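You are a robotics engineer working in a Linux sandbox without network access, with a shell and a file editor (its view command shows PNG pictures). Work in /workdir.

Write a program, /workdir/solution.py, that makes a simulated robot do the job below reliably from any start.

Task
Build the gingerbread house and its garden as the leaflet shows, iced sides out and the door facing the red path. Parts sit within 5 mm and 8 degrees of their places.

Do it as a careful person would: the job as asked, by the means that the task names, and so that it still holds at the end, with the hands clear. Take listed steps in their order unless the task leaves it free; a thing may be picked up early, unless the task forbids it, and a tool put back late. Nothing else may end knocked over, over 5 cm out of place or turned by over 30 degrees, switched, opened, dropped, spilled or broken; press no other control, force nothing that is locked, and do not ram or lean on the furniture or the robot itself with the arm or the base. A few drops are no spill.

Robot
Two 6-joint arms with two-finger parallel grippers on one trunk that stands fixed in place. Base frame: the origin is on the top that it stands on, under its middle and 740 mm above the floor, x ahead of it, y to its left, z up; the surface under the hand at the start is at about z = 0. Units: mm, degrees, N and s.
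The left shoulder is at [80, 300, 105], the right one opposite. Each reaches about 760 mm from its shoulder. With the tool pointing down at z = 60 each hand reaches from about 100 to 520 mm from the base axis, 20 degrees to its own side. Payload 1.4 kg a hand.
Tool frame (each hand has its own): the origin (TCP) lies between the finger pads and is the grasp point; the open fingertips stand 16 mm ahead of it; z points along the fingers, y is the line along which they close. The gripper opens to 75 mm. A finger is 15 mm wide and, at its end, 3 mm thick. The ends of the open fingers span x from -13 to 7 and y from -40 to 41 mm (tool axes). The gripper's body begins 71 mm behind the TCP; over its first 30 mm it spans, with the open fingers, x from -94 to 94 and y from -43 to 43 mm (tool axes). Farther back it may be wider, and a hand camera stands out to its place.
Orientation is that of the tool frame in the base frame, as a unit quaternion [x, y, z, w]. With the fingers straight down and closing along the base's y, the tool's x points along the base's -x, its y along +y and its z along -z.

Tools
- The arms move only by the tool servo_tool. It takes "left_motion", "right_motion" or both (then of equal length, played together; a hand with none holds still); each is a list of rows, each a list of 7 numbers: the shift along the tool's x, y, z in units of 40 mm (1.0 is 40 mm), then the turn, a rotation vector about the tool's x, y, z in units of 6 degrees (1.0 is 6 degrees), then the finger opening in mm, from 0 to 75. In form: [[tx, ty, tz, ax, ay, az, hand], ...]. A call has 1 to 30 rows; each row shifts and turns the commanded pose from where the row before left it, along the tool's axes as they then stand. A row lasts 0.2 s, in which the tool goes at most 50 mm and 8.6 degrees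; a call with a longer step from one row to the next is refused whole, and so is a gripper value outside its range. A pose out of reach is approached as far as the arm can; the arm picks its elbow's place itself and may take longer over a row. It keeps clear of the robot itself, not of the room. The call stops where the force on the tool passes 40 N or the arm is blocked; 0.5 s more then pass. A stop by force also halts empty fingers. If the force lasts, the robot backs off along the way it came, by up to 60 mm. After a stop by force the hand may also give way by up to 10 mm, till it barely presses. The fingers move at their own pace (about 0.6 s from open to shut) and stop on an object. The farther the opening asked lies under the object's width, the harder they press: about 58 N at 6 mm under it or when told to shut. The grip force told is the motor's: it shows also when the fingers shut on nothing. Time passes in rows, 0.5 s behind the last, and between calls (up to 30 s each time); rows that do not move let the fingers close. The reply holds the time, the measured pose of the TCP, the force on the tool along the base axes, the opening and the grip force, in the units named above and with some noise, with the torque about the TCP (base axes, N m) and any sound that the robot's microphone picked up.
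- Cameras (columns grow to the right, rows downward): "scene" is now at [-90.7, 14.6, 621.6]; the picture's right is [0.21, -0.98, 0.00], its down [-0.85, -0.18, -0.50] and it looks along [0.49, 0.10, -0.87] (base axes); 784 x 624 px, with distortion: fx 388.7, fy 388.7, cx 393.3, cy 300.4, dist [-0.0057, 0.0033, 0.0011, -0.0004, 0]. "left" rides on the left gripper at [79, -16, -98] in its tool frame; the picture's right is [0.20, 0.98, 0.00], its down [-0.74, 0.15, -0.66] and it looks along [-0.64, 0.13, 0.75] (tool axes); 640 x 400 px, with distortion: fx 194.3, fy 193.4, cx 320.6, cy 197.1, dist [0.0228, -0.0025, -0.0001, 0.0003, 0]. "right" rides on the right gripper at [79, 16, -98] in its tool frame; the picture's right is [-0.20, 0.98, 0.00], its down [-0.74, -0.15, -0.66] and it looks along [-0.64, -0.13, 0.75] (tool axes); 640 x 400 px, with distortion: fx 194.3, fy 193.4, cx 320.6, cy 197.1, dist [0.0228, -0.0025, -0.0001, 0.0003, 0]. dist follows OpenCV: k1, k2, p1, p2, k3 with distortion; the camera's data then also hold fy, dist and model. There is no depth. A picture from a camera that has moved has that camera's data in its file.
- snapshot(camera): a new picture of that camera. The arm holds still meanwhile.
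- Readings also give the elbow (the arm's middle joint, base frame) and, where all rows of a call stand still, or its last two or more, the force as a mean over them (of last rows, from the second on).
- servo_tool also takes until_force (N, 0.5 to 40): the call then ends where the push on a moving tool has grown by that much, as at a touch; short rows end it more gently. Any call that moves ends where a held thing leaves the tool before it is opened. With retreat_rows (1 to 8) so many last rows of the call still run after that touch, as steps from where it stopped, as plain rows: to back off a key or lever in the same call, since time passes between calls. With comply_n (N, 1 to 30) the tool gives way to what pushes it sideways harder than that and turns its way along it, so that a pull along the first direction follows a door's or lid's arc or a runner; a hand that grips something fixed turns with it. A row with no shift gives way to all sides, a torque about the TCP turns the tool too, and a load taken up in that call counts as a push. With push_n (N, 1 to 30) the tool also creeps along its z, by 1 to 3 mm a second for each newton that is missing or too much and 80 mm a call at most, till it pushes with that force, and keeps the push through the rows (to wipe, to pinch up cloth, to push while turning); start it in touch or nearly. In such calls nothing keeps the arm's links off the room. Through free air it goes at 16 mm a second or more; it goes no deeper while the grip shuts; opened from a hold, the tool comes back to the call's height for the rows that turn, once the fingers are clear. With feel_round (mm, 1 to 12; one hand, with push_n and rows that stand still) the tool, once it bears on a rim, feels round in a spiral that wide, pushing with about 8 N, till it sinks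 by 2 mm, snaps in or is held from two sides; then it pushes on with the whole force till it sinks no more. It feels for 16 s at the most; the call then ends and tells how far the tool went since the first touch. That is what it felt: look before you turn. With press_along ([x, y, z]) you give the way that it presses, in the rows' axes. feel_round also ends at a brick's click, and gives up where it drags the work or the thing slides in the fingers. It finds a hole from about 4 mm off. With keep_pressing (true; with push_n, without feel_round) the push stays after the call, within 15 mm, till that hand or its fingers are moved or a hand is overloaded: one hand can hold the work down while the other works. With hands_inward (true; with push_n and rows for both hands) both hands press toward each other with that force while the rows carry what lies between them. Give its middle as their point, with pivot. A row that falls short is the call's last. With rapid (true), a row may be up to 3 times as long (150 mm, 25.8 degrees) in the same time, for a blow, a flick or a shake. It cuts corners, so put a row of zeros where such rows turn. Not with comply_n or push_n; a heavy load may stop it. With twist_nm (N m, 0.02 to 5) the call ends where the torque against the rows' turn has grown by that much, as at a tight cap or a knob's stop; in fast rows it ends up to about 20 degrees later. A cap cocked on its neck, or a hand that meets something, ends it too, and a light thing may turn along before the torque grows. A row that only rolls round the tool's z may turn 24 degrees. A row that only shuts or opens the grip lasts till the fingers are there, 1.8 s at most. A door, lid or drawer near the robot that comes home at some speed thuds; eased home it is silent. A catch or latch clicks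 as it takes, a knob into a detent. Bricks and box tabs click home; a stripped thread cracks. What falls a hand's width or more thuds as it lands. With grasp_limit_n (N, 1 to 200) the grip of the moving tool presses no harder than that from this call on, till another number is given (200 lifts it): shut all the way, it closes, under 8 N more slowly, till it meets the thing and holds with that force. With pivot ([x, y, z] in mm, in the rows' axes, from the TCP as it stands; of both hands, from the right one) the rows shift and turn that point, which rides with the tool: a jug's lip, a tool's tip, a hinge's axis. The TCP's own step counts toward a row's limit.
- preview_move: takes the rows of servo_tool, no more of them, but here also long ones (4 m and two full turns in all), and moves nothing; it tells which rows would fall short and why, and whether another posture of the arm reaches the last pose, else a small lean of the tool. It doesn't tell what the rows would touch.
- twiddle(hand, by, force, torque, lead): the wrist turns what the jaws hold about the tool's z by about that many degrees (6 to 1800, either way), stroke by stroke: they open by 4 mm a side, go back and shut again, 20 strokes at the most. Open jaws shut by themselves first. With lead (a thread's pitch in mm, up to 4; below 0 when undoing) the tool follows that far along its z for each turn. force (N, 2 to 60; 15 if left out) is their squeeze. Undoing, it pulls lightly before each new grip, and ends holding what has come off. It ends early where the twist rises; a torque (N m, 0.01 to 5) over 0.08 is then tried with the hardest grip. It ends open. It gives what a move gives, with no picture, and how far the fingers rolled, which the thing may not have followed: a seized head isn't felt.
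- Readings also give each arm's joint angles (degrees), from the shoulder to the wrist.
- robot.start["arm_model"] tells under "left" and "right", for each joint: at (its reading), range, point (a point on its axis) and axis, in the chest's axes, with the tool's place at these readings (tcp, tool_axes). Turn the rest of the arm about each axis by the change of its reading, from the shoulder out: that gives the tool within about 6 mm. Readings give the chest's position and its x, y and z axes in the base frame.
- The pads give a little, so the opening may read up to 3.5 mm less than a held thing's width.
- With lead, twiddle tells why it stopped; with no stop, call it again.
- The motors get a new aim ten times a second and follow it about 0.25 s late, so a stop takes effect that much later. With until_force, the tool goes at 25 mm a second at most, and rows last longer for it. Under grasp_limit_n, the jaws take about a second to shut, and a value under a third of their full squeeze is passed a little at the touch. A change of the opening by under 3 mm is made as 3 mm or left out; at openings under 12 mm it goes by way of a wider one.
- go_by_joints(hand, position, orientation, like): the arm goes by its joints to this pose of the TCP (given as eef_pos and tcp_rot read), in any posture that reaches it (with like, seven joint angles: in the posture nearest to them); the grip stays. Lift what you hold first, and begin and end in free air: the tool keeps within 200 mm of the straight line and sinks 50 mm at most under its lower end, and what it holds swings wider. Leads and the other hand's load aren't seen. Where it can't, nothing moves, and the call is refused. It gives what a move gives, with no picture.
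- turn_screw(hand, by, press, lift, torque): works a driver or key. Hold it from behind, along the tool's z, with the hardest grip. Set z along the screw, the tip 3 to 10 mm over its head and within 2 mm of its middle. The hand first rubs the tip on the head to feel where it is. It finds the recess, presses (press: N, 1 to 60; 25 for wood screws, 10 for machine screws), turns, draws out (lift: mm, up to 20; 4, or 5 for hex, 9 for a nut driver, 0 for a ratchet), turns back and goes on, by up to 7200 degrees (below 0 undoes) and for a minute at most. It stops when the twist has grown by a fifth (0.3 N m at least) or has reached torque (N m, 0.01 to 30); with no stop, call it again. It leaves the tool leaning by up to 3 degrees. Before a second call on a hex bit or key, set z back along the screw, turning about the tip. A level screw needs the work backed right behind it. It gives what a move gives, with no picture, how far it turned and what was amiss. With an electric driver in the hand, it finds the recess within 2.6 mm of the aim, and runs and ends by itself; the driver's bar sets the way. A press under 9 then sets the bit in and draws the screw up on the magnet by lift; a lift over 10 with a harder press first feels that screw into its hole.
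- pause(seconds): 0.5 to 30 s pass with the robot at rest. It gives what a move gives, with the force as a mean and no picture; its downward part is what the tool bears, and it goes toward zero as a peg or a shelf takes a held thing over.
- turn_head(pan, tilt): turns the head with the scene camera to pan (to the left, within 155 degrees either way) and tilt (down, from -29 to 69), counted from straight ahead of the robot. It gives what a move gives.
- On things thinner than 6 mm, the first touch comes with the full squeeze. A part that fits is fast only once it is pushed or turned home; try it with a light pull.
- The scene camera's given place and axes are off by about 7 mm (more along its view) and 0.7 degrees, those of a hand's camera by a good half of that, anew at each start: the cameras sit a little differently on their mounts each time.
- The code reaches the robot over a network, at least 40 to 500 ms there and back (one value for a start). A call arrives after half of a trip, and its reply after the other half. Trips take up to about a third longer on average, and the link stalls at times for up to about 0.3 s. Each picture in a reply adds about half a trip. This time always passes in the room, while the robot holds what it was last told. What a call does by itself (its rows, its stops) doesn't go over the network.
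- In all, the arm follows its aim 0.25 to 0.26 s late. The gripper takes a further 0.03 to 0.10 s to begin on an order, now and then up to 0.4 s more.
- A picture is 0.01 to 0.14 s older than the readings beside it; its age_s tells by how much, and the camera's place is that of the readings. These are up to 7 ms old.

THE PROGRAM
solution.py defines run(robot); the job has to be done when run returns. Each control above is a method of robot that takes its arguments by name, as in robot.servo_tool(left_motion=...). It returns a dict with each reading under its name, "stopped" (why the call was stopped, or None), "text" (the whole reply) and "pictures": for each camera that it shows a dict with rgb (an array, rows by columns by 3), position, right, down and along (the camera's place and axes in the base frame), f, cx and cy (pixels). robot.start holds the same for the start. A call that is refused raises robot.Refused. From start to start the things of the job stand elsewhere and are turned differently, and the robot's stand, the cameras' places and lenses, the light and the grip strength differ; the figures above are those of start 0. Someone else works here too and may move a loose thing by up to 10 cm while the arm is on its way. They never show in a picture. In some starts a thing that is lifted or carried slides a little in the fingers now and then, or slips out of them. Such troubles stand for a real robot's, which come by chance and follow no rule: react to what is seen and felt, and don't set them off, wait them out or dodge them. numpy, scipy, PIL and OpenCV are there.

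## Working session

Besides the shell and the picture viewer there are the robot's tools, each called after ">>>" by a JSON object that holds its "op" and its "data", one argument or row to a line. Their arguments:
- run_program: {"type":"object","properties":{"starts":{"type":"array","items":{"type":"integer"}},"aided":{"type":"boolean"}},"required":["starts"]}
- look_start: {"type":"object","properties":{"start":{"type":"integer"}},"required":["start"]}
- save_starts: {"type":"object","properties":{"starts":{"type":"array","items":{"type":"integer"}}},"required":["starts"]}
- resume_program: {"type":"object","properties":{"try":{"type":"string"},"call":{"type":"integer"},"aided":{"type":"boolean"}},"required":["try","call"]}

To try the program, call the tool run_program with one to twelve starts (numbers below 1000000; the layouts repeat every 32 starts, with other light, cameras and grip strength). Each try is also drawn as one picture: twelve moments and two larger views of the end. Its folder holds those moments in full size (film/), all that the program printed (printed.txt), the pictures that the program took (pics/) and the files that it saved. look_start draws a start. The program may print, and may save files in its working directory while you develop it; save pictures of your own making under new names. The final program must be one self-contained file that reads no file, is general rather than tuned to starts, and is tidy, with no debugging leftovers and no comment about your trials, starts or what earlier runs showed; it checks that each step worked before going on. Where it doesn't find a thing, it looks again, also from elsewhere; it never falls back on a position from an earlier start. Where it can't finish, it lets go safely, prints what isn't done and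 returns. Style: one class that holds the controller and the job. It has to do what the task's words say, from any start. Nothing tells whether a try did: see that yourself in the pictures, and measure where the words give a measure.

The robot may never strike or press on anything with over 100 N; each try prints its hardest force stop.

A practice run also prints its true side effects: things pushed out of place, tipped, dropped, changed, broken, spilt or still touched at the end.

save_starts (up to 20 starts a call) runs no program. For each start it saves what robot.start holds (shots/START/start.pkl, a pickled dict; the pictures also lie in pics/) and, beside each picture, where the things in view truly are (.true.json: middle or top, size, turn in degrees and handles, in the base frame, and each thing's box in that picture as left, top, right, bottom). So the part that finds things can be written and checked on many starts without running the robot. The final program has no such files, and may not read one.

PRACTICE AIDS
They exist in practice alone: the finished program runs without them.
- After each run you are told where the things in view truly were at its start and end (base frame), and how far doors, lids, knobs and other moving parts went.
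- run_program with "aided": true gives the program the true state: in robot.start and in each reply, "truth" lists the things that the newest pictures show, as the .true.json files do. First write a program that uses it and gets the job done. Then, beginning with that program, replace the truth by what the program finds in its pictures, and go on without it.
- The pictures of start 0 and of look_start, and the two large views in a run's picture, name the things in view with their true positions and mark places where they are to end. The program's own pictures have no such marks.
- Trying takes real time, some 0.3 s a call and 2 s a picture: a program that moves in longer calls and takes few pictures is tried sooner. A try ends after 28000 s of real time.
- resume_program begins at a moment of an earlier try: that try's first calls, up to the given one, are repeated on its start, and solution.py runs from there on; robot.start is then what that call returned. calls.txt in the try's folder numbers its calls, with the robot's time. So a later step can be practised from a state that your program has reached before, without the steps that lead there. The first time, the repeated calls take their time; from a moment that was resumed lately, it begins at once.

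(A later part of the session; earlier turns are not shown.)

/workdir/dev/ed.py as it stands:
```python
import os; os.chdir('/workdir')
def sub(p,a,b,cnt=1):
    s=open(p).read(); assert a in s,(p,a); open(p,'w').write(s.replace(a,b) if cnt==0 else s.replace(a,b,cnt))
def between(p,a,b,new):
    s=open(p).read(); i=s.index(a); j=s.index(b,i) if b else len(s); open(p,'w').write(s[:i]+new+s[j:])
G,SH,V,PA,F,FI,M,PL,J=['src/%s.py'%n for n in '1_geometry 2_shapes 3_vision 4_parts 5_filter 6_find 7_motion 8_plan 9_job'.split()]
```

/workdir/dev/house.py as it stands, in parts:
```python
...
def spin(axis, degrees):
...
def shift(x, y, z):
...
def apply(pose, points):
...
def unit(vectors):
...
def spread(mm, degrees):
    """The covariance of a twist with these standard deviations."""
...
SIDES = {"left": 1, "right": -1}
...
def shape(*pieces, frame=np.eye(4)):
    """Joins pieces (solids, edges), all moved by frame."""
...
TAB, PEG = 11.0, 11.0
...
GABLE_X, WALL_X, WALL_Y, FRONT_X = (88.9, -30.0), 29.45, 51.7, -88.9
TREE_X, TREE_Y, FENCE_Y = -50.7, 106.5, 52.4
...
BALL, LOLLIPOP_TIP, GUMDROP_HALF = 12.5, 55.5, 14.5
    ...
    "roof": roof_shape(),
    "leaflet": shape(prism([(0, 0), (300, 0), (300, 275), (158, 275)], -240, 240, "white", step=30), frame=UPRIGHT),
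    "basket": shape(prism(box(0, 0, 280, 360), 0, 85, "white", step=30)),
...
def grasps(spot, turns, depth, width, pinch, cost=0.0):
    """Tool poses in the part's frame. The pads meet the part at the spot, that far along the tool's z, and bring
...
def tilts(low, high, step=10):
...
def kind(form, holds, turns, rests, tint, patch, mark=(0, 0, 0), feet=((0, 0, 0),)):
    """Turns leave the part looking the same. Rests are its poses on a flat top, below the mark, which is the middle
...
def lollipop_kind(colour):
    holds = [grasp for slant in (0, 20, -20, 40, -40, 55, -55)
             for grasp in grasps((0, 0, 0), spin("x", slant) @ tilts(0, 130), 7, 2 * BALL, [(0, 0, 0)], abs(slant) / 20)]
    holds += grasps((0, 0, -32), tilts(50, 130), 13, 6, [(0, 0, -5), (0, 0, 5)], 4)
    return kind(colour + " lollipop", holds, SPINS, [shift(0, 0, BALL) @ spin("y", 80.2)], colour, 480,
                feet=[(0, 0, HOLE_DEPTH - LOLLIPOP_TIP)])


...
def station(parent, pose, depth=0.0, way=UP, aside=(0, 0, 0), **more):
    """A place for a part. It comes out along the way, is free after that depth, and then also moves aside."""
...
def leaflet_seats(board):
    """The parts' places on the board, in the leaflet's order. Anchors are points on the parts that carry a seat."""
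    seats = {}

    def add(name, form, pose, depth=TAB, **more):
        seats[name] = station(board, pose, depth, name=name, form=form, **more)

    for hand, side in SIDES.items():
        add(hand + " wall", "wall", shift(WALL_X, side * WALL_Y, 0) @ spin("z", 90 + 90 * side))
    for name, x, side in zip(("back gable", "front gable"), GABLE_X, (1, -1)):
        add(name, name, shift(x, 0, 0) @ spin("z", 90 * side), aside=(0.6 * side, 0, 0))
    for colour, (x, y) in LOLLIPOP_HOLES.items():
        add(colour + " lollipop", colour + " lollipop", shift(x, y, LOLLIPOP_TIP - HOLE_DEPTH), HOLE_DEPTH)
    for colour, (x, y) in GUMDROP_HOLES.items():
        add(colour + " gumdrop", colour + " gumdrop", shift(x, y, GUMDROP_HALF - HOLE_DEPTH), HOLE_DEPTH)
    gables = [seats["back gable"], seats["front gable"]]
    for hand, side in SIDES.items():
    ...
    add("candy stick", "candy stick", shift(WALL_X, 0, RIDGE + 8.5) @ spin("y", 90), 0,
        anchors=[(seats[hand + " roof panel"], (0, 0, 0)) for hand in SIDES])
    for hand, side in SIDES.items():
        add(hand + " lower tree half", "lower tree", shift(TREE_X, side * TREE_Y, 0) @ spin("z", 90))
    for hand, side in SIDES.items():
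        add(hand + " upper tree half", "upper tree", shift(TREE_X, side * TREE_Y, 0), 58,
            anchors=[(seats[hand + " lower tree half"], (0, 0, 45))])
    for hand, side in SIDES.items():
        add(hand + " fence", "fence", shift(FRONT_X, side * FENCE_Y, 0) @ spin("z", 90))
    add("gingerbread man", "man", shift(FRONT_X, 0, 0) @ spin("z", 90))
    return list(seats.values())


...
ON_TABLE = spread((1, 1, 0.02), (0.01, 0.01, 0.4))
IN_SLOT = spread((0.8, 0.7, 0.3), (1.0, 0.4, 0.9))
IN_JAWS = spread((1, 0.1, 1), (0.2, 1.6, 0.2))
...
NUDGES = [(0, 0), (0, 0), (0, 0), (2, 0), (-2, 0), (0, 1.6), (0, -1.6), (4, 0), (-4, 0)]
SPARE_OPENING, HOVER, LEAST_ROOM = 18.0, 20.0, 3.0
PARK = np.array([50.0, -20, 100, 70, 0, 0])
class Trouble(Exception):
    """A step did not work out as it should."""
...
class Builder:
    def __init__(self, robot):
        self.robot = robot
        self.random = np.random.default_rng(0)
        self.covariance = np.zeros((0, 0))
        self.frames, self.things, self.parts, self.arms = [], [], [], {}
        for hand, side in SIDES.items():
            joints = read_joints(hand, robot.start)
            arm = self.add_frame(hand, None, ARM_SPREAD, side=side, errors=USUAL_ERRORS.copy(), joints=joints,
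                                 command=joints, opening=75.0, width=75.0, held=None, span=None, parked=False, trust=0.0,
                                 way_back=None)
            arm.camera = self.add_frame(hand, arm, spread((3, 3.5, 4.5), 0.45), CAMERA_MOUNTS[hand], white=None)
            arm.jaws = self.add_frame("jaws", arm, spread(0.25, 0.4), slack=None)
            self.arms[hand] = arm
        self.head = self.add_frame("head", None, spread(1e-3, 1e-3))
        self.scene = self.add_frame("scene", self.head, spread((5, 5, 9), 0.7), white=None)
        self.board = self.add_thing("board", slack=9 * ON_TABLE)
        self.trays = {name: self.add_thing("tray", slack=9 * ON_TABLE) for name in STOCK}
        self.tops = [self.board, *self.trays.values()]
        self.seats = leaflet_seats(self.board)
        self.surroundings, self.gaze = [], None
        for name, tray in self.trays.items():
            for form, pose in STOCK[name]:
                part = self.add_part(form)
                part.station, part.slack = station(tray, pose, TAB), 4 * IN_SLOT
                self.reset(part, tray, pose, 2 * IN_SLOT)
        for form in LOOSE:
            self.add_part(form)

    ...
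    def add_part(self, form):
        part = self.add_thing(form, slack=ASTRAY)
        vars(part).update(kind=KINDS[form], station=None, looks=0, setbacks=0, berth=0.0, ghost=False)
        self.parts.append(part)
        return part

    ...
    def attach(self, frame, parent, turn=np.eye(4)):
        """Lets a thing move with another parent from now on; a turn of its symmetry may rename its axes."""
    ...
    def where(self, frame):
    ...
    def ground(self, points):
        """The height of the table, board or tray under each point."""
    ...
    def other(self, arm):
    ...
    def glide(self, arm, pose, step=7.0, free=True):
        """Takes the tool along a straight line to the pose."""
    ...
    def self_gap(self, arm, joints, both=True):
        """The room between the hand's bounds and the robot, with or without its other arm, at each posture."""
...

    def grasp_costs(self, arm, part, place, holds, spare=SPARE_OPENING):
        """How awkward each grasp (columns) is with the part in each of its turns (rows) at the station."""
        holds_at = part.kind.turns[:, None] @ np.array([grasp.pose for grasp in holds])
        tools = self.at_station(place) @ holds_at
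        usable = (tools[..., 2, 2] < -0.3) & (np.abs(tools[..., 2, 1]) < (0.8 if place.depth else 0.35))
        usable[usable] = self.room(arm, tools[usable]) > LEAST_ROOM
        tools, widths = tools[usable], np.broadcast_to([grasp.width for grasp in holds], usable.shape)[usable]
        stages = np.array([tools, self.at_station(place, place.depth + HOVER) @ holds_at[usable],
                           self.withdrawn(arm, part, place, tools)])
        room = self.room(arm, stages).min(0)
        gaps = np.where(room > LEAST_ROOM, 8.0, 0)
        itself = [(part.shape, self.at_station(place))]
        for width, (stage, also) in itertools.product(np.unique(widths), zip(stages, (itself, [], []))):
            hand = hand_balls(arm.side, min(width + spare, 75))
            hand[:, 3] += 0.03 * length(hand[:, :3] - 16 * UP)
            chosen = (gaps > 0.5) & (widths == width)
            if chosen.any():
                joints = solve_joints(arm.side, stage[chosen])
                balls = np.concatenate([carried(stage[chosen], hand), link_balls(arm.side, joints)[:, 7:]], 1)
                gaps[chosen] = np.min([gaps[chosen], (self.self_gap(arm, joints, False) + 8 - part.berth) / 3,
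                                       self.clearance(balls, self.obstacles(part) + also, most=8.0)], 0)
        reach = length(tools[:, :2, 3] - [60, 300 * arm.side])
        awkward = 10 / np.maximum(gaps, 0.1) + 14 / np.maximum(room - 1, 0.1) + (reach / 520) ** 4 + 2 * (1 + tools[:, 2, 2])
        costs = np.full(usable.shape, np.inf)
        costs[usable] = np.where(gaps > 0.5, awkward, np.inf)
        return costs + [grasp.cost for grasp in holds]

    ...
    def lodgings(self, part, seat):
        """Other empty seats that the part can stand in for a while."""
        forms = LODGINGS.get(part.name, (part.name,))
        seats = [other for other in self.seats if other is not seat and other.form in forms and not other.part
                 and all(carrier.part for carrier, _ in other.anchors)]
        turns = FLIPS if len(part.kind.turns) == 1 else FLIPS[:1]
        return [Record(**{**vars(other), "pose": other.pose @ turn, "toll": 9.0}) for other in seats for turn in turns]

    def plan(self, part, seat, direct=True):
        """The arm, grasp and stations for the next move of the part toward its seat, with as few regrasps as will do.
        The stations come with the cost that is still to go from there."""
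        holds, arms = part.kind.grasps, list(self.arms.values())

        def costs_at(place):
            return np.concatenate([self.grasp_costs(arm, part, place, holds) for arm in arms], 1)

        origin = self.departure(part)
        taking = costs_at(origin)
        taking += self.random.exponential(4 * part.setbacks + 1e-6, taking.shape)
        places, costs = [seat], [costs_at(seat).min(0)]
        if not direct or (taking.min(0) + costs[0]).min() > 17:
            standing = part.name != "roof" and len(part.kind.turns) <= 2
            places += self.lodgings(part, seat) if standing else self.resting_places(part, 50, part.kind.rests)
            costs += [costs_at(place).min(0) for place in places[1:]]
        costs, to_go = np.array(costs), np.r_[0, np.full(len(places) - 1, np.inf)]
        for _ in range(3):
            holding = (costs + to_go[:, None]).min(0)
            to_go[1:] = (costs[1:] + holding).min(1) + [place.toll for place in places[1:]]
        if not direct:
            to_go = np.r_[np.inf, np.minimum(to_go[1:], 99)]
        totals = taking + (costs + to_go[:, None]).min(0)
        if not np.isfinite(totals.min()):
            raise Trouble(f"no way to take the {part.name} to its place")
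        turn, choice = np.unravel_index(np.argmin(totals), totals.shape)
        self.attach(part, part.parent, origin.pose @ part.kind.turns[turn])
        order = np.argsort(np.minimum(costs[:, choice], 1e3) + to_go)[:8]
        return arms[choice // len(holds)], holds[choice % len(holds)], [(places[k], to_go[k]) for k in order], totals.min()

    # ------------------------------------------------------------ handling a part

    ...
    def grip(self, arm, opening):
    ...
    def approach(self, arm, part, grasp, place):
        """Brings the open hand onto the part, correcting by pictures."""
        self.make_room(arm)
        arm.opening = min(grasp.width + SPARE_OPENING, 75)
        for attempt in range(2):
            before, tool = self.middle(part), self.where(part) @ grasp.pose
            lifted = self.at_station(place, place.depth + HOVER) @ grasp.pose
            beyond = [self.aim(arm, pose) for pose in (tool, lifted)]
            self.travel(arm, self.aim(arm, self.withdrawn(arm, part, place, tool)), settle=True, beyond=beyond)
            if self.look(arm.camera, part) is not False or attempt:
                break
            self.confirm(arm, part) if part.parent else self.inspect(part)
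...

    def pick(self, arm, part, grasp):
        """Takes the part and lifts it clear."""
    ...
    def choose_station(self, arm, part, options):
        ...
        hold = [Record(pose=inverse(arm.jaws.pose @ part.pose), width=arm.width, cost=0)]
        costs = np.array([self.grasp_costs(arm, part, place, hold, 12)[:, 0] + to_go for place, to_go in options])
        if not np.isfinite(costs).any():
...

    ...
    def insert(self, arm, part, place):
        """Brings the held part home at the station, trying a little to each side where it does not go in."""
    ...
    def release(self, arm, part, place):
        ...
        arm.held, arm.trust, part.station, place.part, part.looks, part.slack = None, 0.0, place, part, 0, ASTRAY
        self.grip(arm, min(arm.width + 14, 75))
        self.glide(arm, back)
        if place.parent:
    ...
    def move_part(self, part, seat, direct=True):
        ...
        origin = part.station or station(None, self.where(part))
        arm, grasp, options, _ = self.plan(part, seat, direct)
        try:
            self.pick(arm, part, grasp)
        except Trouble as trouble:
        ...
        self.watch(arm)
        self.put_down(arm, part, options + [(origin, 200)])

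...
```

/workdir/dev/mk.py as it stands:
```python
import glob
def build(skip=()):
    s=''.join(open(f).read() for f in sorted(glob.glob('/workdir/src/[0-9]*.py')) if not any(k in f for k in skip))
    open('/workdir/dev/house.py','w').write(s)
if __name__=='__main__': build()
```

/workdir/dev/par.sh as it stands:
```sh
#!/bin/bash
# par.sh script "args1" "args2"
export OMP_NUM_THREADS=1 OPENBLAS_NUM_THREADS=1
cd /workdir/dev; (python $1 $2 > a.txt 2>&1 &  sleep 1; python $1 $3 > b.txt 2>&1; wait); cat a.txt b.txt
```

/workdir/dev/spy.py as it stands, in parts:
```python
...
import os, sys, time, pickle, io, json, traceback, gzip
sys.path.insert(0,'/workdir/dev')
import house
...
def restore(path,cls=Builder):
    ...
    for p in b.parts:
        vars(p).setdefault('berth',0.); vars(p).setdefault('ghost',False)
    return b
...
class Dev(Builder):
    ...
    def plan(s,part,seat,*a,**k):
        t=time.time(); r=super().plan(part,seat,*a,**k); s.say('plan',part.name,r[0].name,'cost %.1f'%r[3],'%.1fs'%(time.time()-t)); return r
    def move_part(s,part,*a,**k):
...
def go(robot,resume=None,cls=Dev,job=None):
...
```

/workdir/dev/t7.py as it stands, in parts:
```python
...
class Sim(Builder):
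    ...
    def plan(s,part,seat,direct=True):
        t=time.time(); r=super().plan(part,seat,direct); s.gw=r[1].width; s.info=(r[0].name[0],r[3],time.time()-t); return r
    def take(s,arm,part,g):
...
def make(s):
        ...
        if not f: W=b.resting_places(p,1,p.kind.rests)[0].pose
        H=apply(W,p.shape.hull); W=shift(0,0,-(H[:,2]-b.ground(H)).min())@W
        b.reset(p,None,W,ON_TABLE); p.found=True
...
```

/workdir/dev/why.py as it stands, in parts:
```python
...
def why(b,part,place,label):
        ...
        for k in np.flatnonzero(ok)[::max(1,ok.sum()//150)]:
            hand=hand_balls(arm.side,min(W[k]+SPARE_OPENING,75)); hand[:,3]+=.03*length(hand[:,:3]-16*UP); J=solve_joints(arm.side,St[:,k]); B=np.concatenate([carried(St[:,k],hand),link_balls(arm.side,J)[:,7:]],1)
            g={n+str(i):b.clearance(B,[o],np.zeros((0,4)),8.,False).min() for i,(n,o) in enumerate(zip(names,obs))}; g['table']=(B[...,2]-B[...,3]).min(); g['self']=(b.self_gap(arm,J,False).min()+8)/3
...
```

View /tmp/v.png

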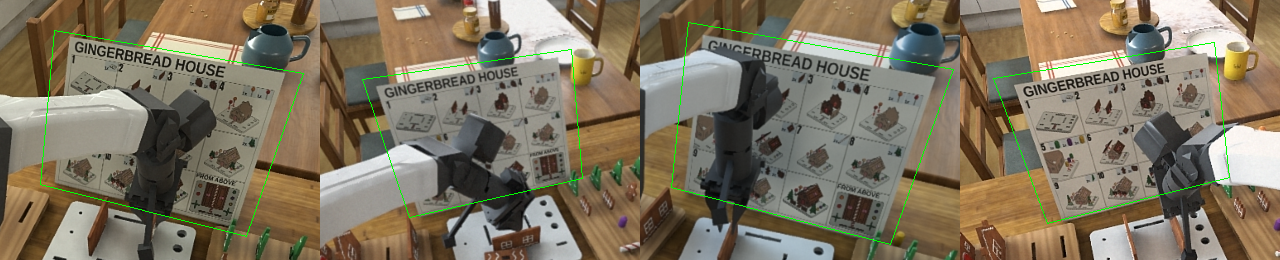

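```bash
cd /workdir/dev; cat > /tmp/e.py <<'E'
import sys; sys.path.insert(0,'/workdir/dev')
from ed import *
sub(SH,'-240, 240, "white"','-226, 226, "white"')
sub(F,"SPARE_OPENING, HOVER, LEAST_ROOM = 18.0, 20.0, 3.0","ROOMY, SNUG = 16.0, 8.0  # by how much the jaws open wider than the part\nHOVER, LEAST_ROOM, LEAST_GAP = 20.0, 1.8, -1.5")
sub(F,"berth=0.0, ghost=False)","berth=0.0, ghost=False, spare=ROOMY)")
sub(F,"IN_SLOT = spread((0.8, 0.7, 0.3), (1.0, 0.4, 0.9))","IN_SLOT = spread((0.8, 0.7, 0.3), (1.5, 0.4, 0.9))")
sub(F,"        self.surroundings, self.gaze = [], None\n","        self.surroundings, self.gaze, self.slots = [], None, []\n")
sub(F,"                part.station, part.slack = station(tray, pose, TAB), 4 * IN_SLOT\n","""                part.station, part.slack = station(tray, pose, TAB, form=form, part=part), 4 * IN_SLOT
                self.slots.append(part.station)
""")
sub(J,"min(grasp.width + SPARE_OPENING, 75)","min(grasp.width + part.spare, 75)",0)
sub(J,'''        self.grip(arm, min(arm.width + 14, 75))
        self.glide(arm, back)''','''        self.grip(arm, min(arm.width + part.spare, 75))
        self.glide(arm, back)''')
sub(J,"self.grasp_costs(arm, part, place, hold, 12)","self.grasp_costs(arm, part, place, hold)")
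sub(PL,"holds, spare=SPARE_OPENING):","holds):")
sub(PL,"gaps = np.where(room > LEAST_ROOM, 8.0, 0)","gaps = np.where(room > LEAST_ROOM, 8.0, LEAST_GAP)")
sub(PL,"min(width + spare, 75)","min(width + part.spare, 75)")
sub(PL,"chosen = (gaps > 0.5) &","chosen = (gaps > LEAST_GAP) &")
sub(PL,"(self.self_gap(arm, joints, False) + 8 - part.berth) / 3","(self.self_gap(arm, joints, False) + 2 - part.berth) / 3")
sub(PL,"        awkward = 10 / np.maximum(gaps, 0.1) + 14 / np.maximum(room - 1, 0.1) + (reach / 520) ** 4 + 2 * (1 + tools[:, 2, 2])\n",
"""        awkward = 10 / np.maximum(gaps, 1) + 12 * np.maximum(1 - gaps, 0) + 14 / np.maximum(room - 1, 0.1)
        awkward += (reach / 520) ** 4 + 2 * (1 + tools[:, 2, 2])
""")
sub(PL,"np.where(gaps > 0.5, awkward","np.where(gaps > LEAST_GAP, awkward")
sub(PL,'''        """Other empty seats that''','''        """Other empty seats and slots that''')
sub(PL,"for other in self.seats if other is not seat and other.form in forms and not other.part\n                 and all(","for other in self.seats + self.slots if other is not seat and other.form in forms\n                 and not other.part and all(")
sub(PL,'"toll": 9.0}) for other in seats for turn in turns]','"toll": 9.0})\n                for other in seats for turn in turns]')
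between(PL,"    def plan(self","        holds, arms =",'''    def plan(self, part, seat, direct=True):
        """The best next move for the part, with the jaws opened wide unless there is too little room for that."""
        plans = []
        for part.spare in (ROOMY, SNUG):
            plans.append(self.weigh_moves(part, seat, direct))
            if plans[-1].cost < 24:
                break
        best = min(plans, key=lambda plan: plan.cost + 4 * (plan.spare == SNUG))
        if not np.isfinite(best.cost):
            raise Trouble(f"no way to take the {part.name} to its place")
        part.spare = best.spare
        self.attach(part, part.parent, best.turn)
        return best

    def weigh_moves(self, part, seat, direct):
        """The arm, grasp and stations for the next move of the part toward its seat, with as few regrasps as will do.
        The stations come with the cost that is still to go from there."""
''')
between(PL,"        if not np.isfinite(totals.min()):",None,'''        turn, choice = np.unravel_index(np.argmin(totals), totals.shape)
        order = np.argsort(np.minimum(costs[:, choice], 1e3) + to_go)[:8]
        return Record(arm=arms[choice // len(holds)], grasp=holds[choice % len(holds)], cost=totals.min(), spare=part.spare,
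                      options=[(places[k], to_go[k]) for k in order], turn=origin.pose @ part.kind.turns[turn])

''')
sub(J,"        arm, grasp, options, _ = self.plan(part, seat, direct)\n        try:\n            self.pick(arm, part, grasp)","        plan = self.plan(part, seat, direct)\n        arm = plan.arm\n        try:\n            self.pick(arm, part, plan.grasp)")
sub(J,"options + [(origin, 200)]","plan.options + [(origin, 200)]")
sub(PA,'''    holds = [grasp for slant in (0, 20, -20, 40, -40, 55, -55)
             for grasp in grasps((0, 0, 0), spin("x", slant) @ tilts(0, 130), 7, 2 * BALL, [(0, 0, 0)], abs(slant) / 20)]
    holds += grasps((0, 0, -32), tilts(50, 130), 13, 6, [(0, 0, -5), (0, 0, 5)], 4)''','''    holds = [grasp for slant in (0, 20, -20, 40, -40, 55, -55) for depth, cost in ((7.5, 0), (11, 2.5)) for grasp in
             grasps((0, 0, 0), spin("x", slant) @ tilts(0, 130), depth, 2 * BALL, [(0, 0, 0)], cost + abs(slant) / 20)]
    holds += grasps((0, 0, -28), tilts(50, 130), 13, 6, [(0, 0, -5), (0, 0, 5)], 4)''')
sub(PA,'''shift(FRONT_X, side * FENCE_Y, 0) @ spin("z", 90))''','''shift(FRONT_X - 0.4, side * FENCE_Y, 0) @ spin("y", -3.5) @ spin("z", 90))''')
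sub(PA,'''    for hand, side in SIDES.items():
        add(hand + " fence"''','''    for hand, side in SIDES.items():  # The fences go in leaning a little, so that the hand clears the roof.
        add(hand + " fence"''')
sub('dev/spy.py',"r[0].name,'cost %.1f'%r[3]","r.arm.name,'cost %.1f spare %d'%(r.cost,r.spare)")
sub('dev/spy.py',"vars(p).setdefault('ghost',False)","vars(p).setdefault('ghost',False); vars(p).setdefault('spare',16.)")
sub('dev/t7.py',"s.gw=r[1].width; s.info=(r[0].name[0],r[3],","s.gw=r.grasp.width; s.info=(r.arm.name[0] if r.spare>10 else r.arm.name[0].upper(),r.cost,")
sub('dev/t7.py',"\\w+:[lr]","\\w+:[lrLR]")
sub('dev/why.py',"SPARE_OPENING","SNUG")
sub('dev/t7.py',"        H=apply(W,p.shape.hull); W=shift","""        for _ in range(30):
            H=apply(W,p.shape.hull); G=b.ground(H)
            if 'roof' in n or G.min()==G.max(): break
            W=shift(*unit((H[G==G.min()].mean(0)-H[G==G.max()].mean(0))*[1,1,0]))@W
        H=apply(W,p.shape.hull); W=shift""")
E
python /tmp/e.py; python mk.py; Q=1 timeout 570 ./par.sh t7.py "1 3 5 6 13 15" "9 10 11 12 8" | cut -c1-420
```

```text
1 roof:l24~T wall:l19~back ga orangel:R37~T redloll:r27~T uppertr:r27~right u  [] 52s
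3 roof:l24~T yellowg:l19~T wall:l19~back ga orangel:r25~T redloll:r36~T uppertr:r26~right u  [] 69s
5 roof:r25~T wall:r20~front g !the right arm would meet the robot  [] 13s
6 roof:l24~T yellowg:l19~T wall:l20~front g backgab:l31~front g redloll:r29~T uppertr:r26~right u  [] 50s
13 yellowg:r18~T wall:l19~front g redloll:r37~T  [] 46s
15 wall:l19~front g backgab:l22~front g orangel:R44~T redloll:l30~T  [] 58s
9 roof:l24~T wall:l20~back ga orangel:R47~T uppertr:r26~right u  [] 35s
10 roof:l24~T wall:l18~front g backgab:l25~front g orangel:r35~T redloll:r40~T uppertr:r27~T  [] 55s
11 roof:l24~T yellowg:l19~T wall:l19~back ga orangel:r42~T redloll:r33~T uppertr:r26~right u  [] 60s
12 roof:l24~T wall:l20~back ga orangel:r26~T yellowg:r42~T yellowg:r26 uppertr:r26~right u  [] 93s
8 roof:l25~T wall:l19~back ga orangel:l24~T redloll:r29~T uppertr:r26~right u  [] 45s
```

```bash
cd /workdir
cat > solution.py <<'E'
import sys; sys.path.insert(0,'/workdir/dev')
from spy import *
def run(robot): go(robot)
E
cd dev; python mk.py; python -m pyflakes house.py 2>&1 | head; /usr/bin/time -v python -c "import spy" 2>&1 | grep -E "Maximum res|Elapsed"; free -m; df -h /workdir | tail -1; du -sh ../runs ../logs
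```

```text
python3.13: No module named pyflakes
               total        used        free      shared  buff/cache   available
Mem:            3984         265        3789          13         106        3718
Swap:              0           0           0
/dev/vda        252G  5.1G   77G   7% /
1.3G	../runs
2.2G	../logs
```

```bash
cd /workdir; ls; ls dev src; wc -l src/*.py; cat solution.py; cat dev/spy.py
```

```text
dev
logs
pics
runs
shots
solution.py
src
start0
dev:
__pycache__
a.txt
a_.py
armba.py
armfit.py
b.txt
ba_board.py
board_views.pkl
bv_4872.pkl
bv_4886.pkl
bv_4892.pkl
bv_4896.pkl
cal2.py
cal_lolly.py
coll.py
e1.py
ed.py
ev.sh
ext.py
fitjaw.py
flat.pkl
flat2.pkl
house.py
layouts.pkl
lg.sh
lib.py
mk.py
mos.py
o2.py
ortho.py
par.sh
probe_sc.py
pv_4872.pkl
pv_4886.pkl
pv_4892.pkl
pv_4896.pkl
rd.py
resid.pkl
resid.py
roofchk.py
sc.pkl
sc.py
scale.py
scfit.py
sh.py
spy.py
starts.pkl
t1.py
t2.py
t3.py
t4.py
t5.py
t6.py
t7.py
t8.py
tri.py
viz.py
why.py

src:
1_geometry.py
2_shapes.py
3_vision.py
4_parts.py
5_filter.py
6_find.py
7_motion.py
8_plan.py
9_job.py
   240 src/1_geometry.py
   293 src/2_shapes.py
   226 src/3_vision.py
   131 src/4_parts.py
   278 src/5_filter.py
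   236 src/6_find.py
   191 src/7_motion.py
   126 src/8_plan.py
   337 src/9_job.py
  2058 total
import sys; sys.path.insert(0,'/workdir/dev')
from spy import *
def run(robot): go(robot)
"""Dev wrapper: logs calls, pictures and filter states."""
import os, sys, time, pickle, io, json, traceback, gzip
sys.path.insert(0,'/workdir/dev')
import house
from house import *
np.set_printoptions(precision=1,suppress=True,linewidth=200)
SHARED={}
for n,s in SHAPES.items(): SHARED['S'+n]=s
for n,k in KINDS.items(): SHARED['K'+n]=k
IDS={id(v):k for k,v in SHARED.items()}
class P(pickle.Pickler):
    def persistent_id(s,o): return IDS.get(id(o))
class U(pickle.Unpickler):
    def persistent_load(s,k): return SHARED[k]
def dump(o,path):
    with gzip.open(path,'wb',compresslevel=1) as f: P(f).dump(o)
def load(path):
    with gzip.open(path,'rb') as f: return U(f).load()
def state(b): return {k:v for k,v in vars(b).items() if k not in('robot','dir','log')}
def restore(path,cls=Builder):
    b=cls.__new__(cls); vars(b).update(load(path))
    for a in b.arms.values():
        if not hasattr(a,'span'): a.span=a.held and {'roof':22,'lollipop':25,'gumdrop':18}.get(a.held.name.split()[-1],6)
    for p in b.parts:
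        vars(p).setdefault('berth',0.); vars(p).setdefault('ghost',False); vars(p).setdefault('spare',16.)
    return b
class Abort(Exception): pass
class Spy:
    limit=1800
    def __init__(s,robot,d): s.r=robot; s.n=0; s.d=d; s.start=robot.start; s.Refused=robot.Refused; s.t=robot.start.get('t',0); s.truth=None; s.f=open(d+'/calls.pkl','wb'); s.last=None
    def __getattr__(s,name):
        f=getattr(s.r,name)
        def call(**k):
            r=f(**k); s.n+=1; s.t=r.get('t',s.t); s.truth=r.get('truth') or s.truth
            if name not in('snapshot','preview_move'): s.last=r
            if s.n>s.limit: raise Abort()
            pickle.dump((s.n,name,k,{a:v for a,v in r.items() if a not in('pictures',)}),s.f); s.f.flush()
            if name=='snapshot': dump(r['pictures'][k['camera']],'%s/p%04d.gz'%(s.d,s.n))
            if 'sound' in r.get('text','') or 'thud' in r.get('text','') or 'crack' in r.get('text',''): print(s.n,'TEXT',[l for l in r['text'].split('\n') if 'sound' in l or 'thud' in l or 'crack' in l])
            return r
        return call
def tw(T):
    t=to_twist(T); return np.r_[t[:3],t[3:]/DEGREE]
class Dev(Builder):
    def say(s,*a):
        line=' '.join(map(str,('%d t%.0f'%(s.robot.n,s.robot.t),)+a)); s.log.write(line+'\n'); s.log.flush()
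    def note(s,*a):
        s.log.write(' '.join(map(str,('   %d'%s.robot.n,)+a))+'\n'); s.log.flush()
    def take_view(s,camera):
        dump(state(s),'%s/s%04d.gz'%(s.dir,s.robot.n+1)); return super().take_view(camera)
    def observe(s,view,thing):
        a=s.where(thing); c=s.where(view.camera); s._q=[]; r=super().observe(view,thing)
        d=tw(inverse(inverse(c)@a)@inverse(s.where(view.camera))@s.where(thing))
        s.note('see',view.camera.name,thing.name,r,s._q,'d',d,'sd',np.sqrt(np.diag(s.doubt(thing,view.camera)))/np.r_[1,1,1,[DEGREE]*3]); return r
    def fit(s,view,thing,slack=0.0):
        r=super().fit(view,thing,slack)
        if r and hasattr(s,'_q') and len(s._q)<3: s._q.append('n%d q%.2f e%.0f b%s'%(len(r.edges),r.quality,r.evidence,','.join('%.0f'%x for x in r.faults)))
        return r
    def play(s,arm,path,**k):
        try: return super().play(arm,path,**k)
        finally:
            r=s.robot.last; e=tool_pose(arm.side,arm.joints)[:3,3]-tool_pose(arm.side,arm.command)[:3,3]
            s.note('play',sys._getframe(1).f_code.co_name,sys._getframe(2).f_code.co_name,arm.name,len(path),'at',s.where(arm)[:3,3],'lag',e,'F',np.array(r[arm.name+'_force']),'w',arm.width,r['stopped'] or '')
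    def plan(s,part,seat,*a,**k):
        t=time.time(); r=super().plan(part,seat,*a,**k); s.say('plan',part.name,r.arm.name,'cost %.1f spare %d'%(r.cost,r.spare),'%.1fs'%(time.time()-t)); return r
    def move_part(s,part,*a,**k):
        dump(state(s),'%s/m%04d.gz'%(s.dir,s.robot.n)); s.say('MOVE',part.name,s.middle(part))
        return super().move_part(part,*a,**k)
    most=14
    def note_setback(s,part,e):
        s.say('TROUBLE',e); s.most-=1; part.setbacks+=1; part.berth+=7*isinstance(e,Hemmed)
        if s.most<0: raise Abort()
    def permitted(s,arm,path):
        r=super().permitted(arm,path)
        if not r: s.say('HEMMED',arm.name,'%.0f'%s.self_gap(arm,path).min())
        return r
    def has_gone(s,v,p):
        r=super().has_gone(v,p)
        if r: s.say('gone',p.name,s.middle(p))
        return r
    def scan(s,v,t,*a,**k):
        r=super().scan(v,t,*a,**k)
        if r: s.note('found',t.name,v.camera.name,s.middle(t))
        return r
    def heights_over(s,part,place):
        h=super().heights_over(part,place)
        s.note('height',h,'of %.0f'%place.depth,tw(inverse(s.at_station(place))@s.where(part))); return h
    def check_house(s):
        s.say('CHECK'); dump(state(s),'%s/m%04d.gz'%(s.dir,s.robot.n)); super().check_house()
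    def release(s,arm,part,place):
        s.note('release',part.name,getattr(place,'name','table'),'err',tw(inverse(s.at_station(place))@s.where(part))); super().release(arm,part,place)
        s.say('PUT',part.name,'>',getattr(place,'name','table'),tw(inverse(s.at_station(place))@s.where(part)))
def go(robot,resume=None,cls=Dev,job=None):
    d='/workdir/logs/%s_%d'%(time.strftime('%d%H%M%S'),os.getpid()); os.makedirs(d); print('LOG',d); t0=time.time()
    spy=Spy(robot,d)
    if resume: b=restore(resume,cls); b.robot=spy; spy.n=int(resume[-7:-3])
    else: b=cls(spy)
    b.dir=d; b.log=open(d+'/log.txt','w')
    try: (job or (lambda b: b.run()))(b)
    except Exception: print(traceback.format_exc()[-300:]); b.log.write(traceback.format_exc())
    print('EMPTY',[x.name for x in b.seats if not x.part],'real %.0f'%(time.time()-t0))
    dump(state(b),d+'/end.gz'); b.say('END real %.0f cpu %.0f'%(time.time()-t0,time.process_time()))
```

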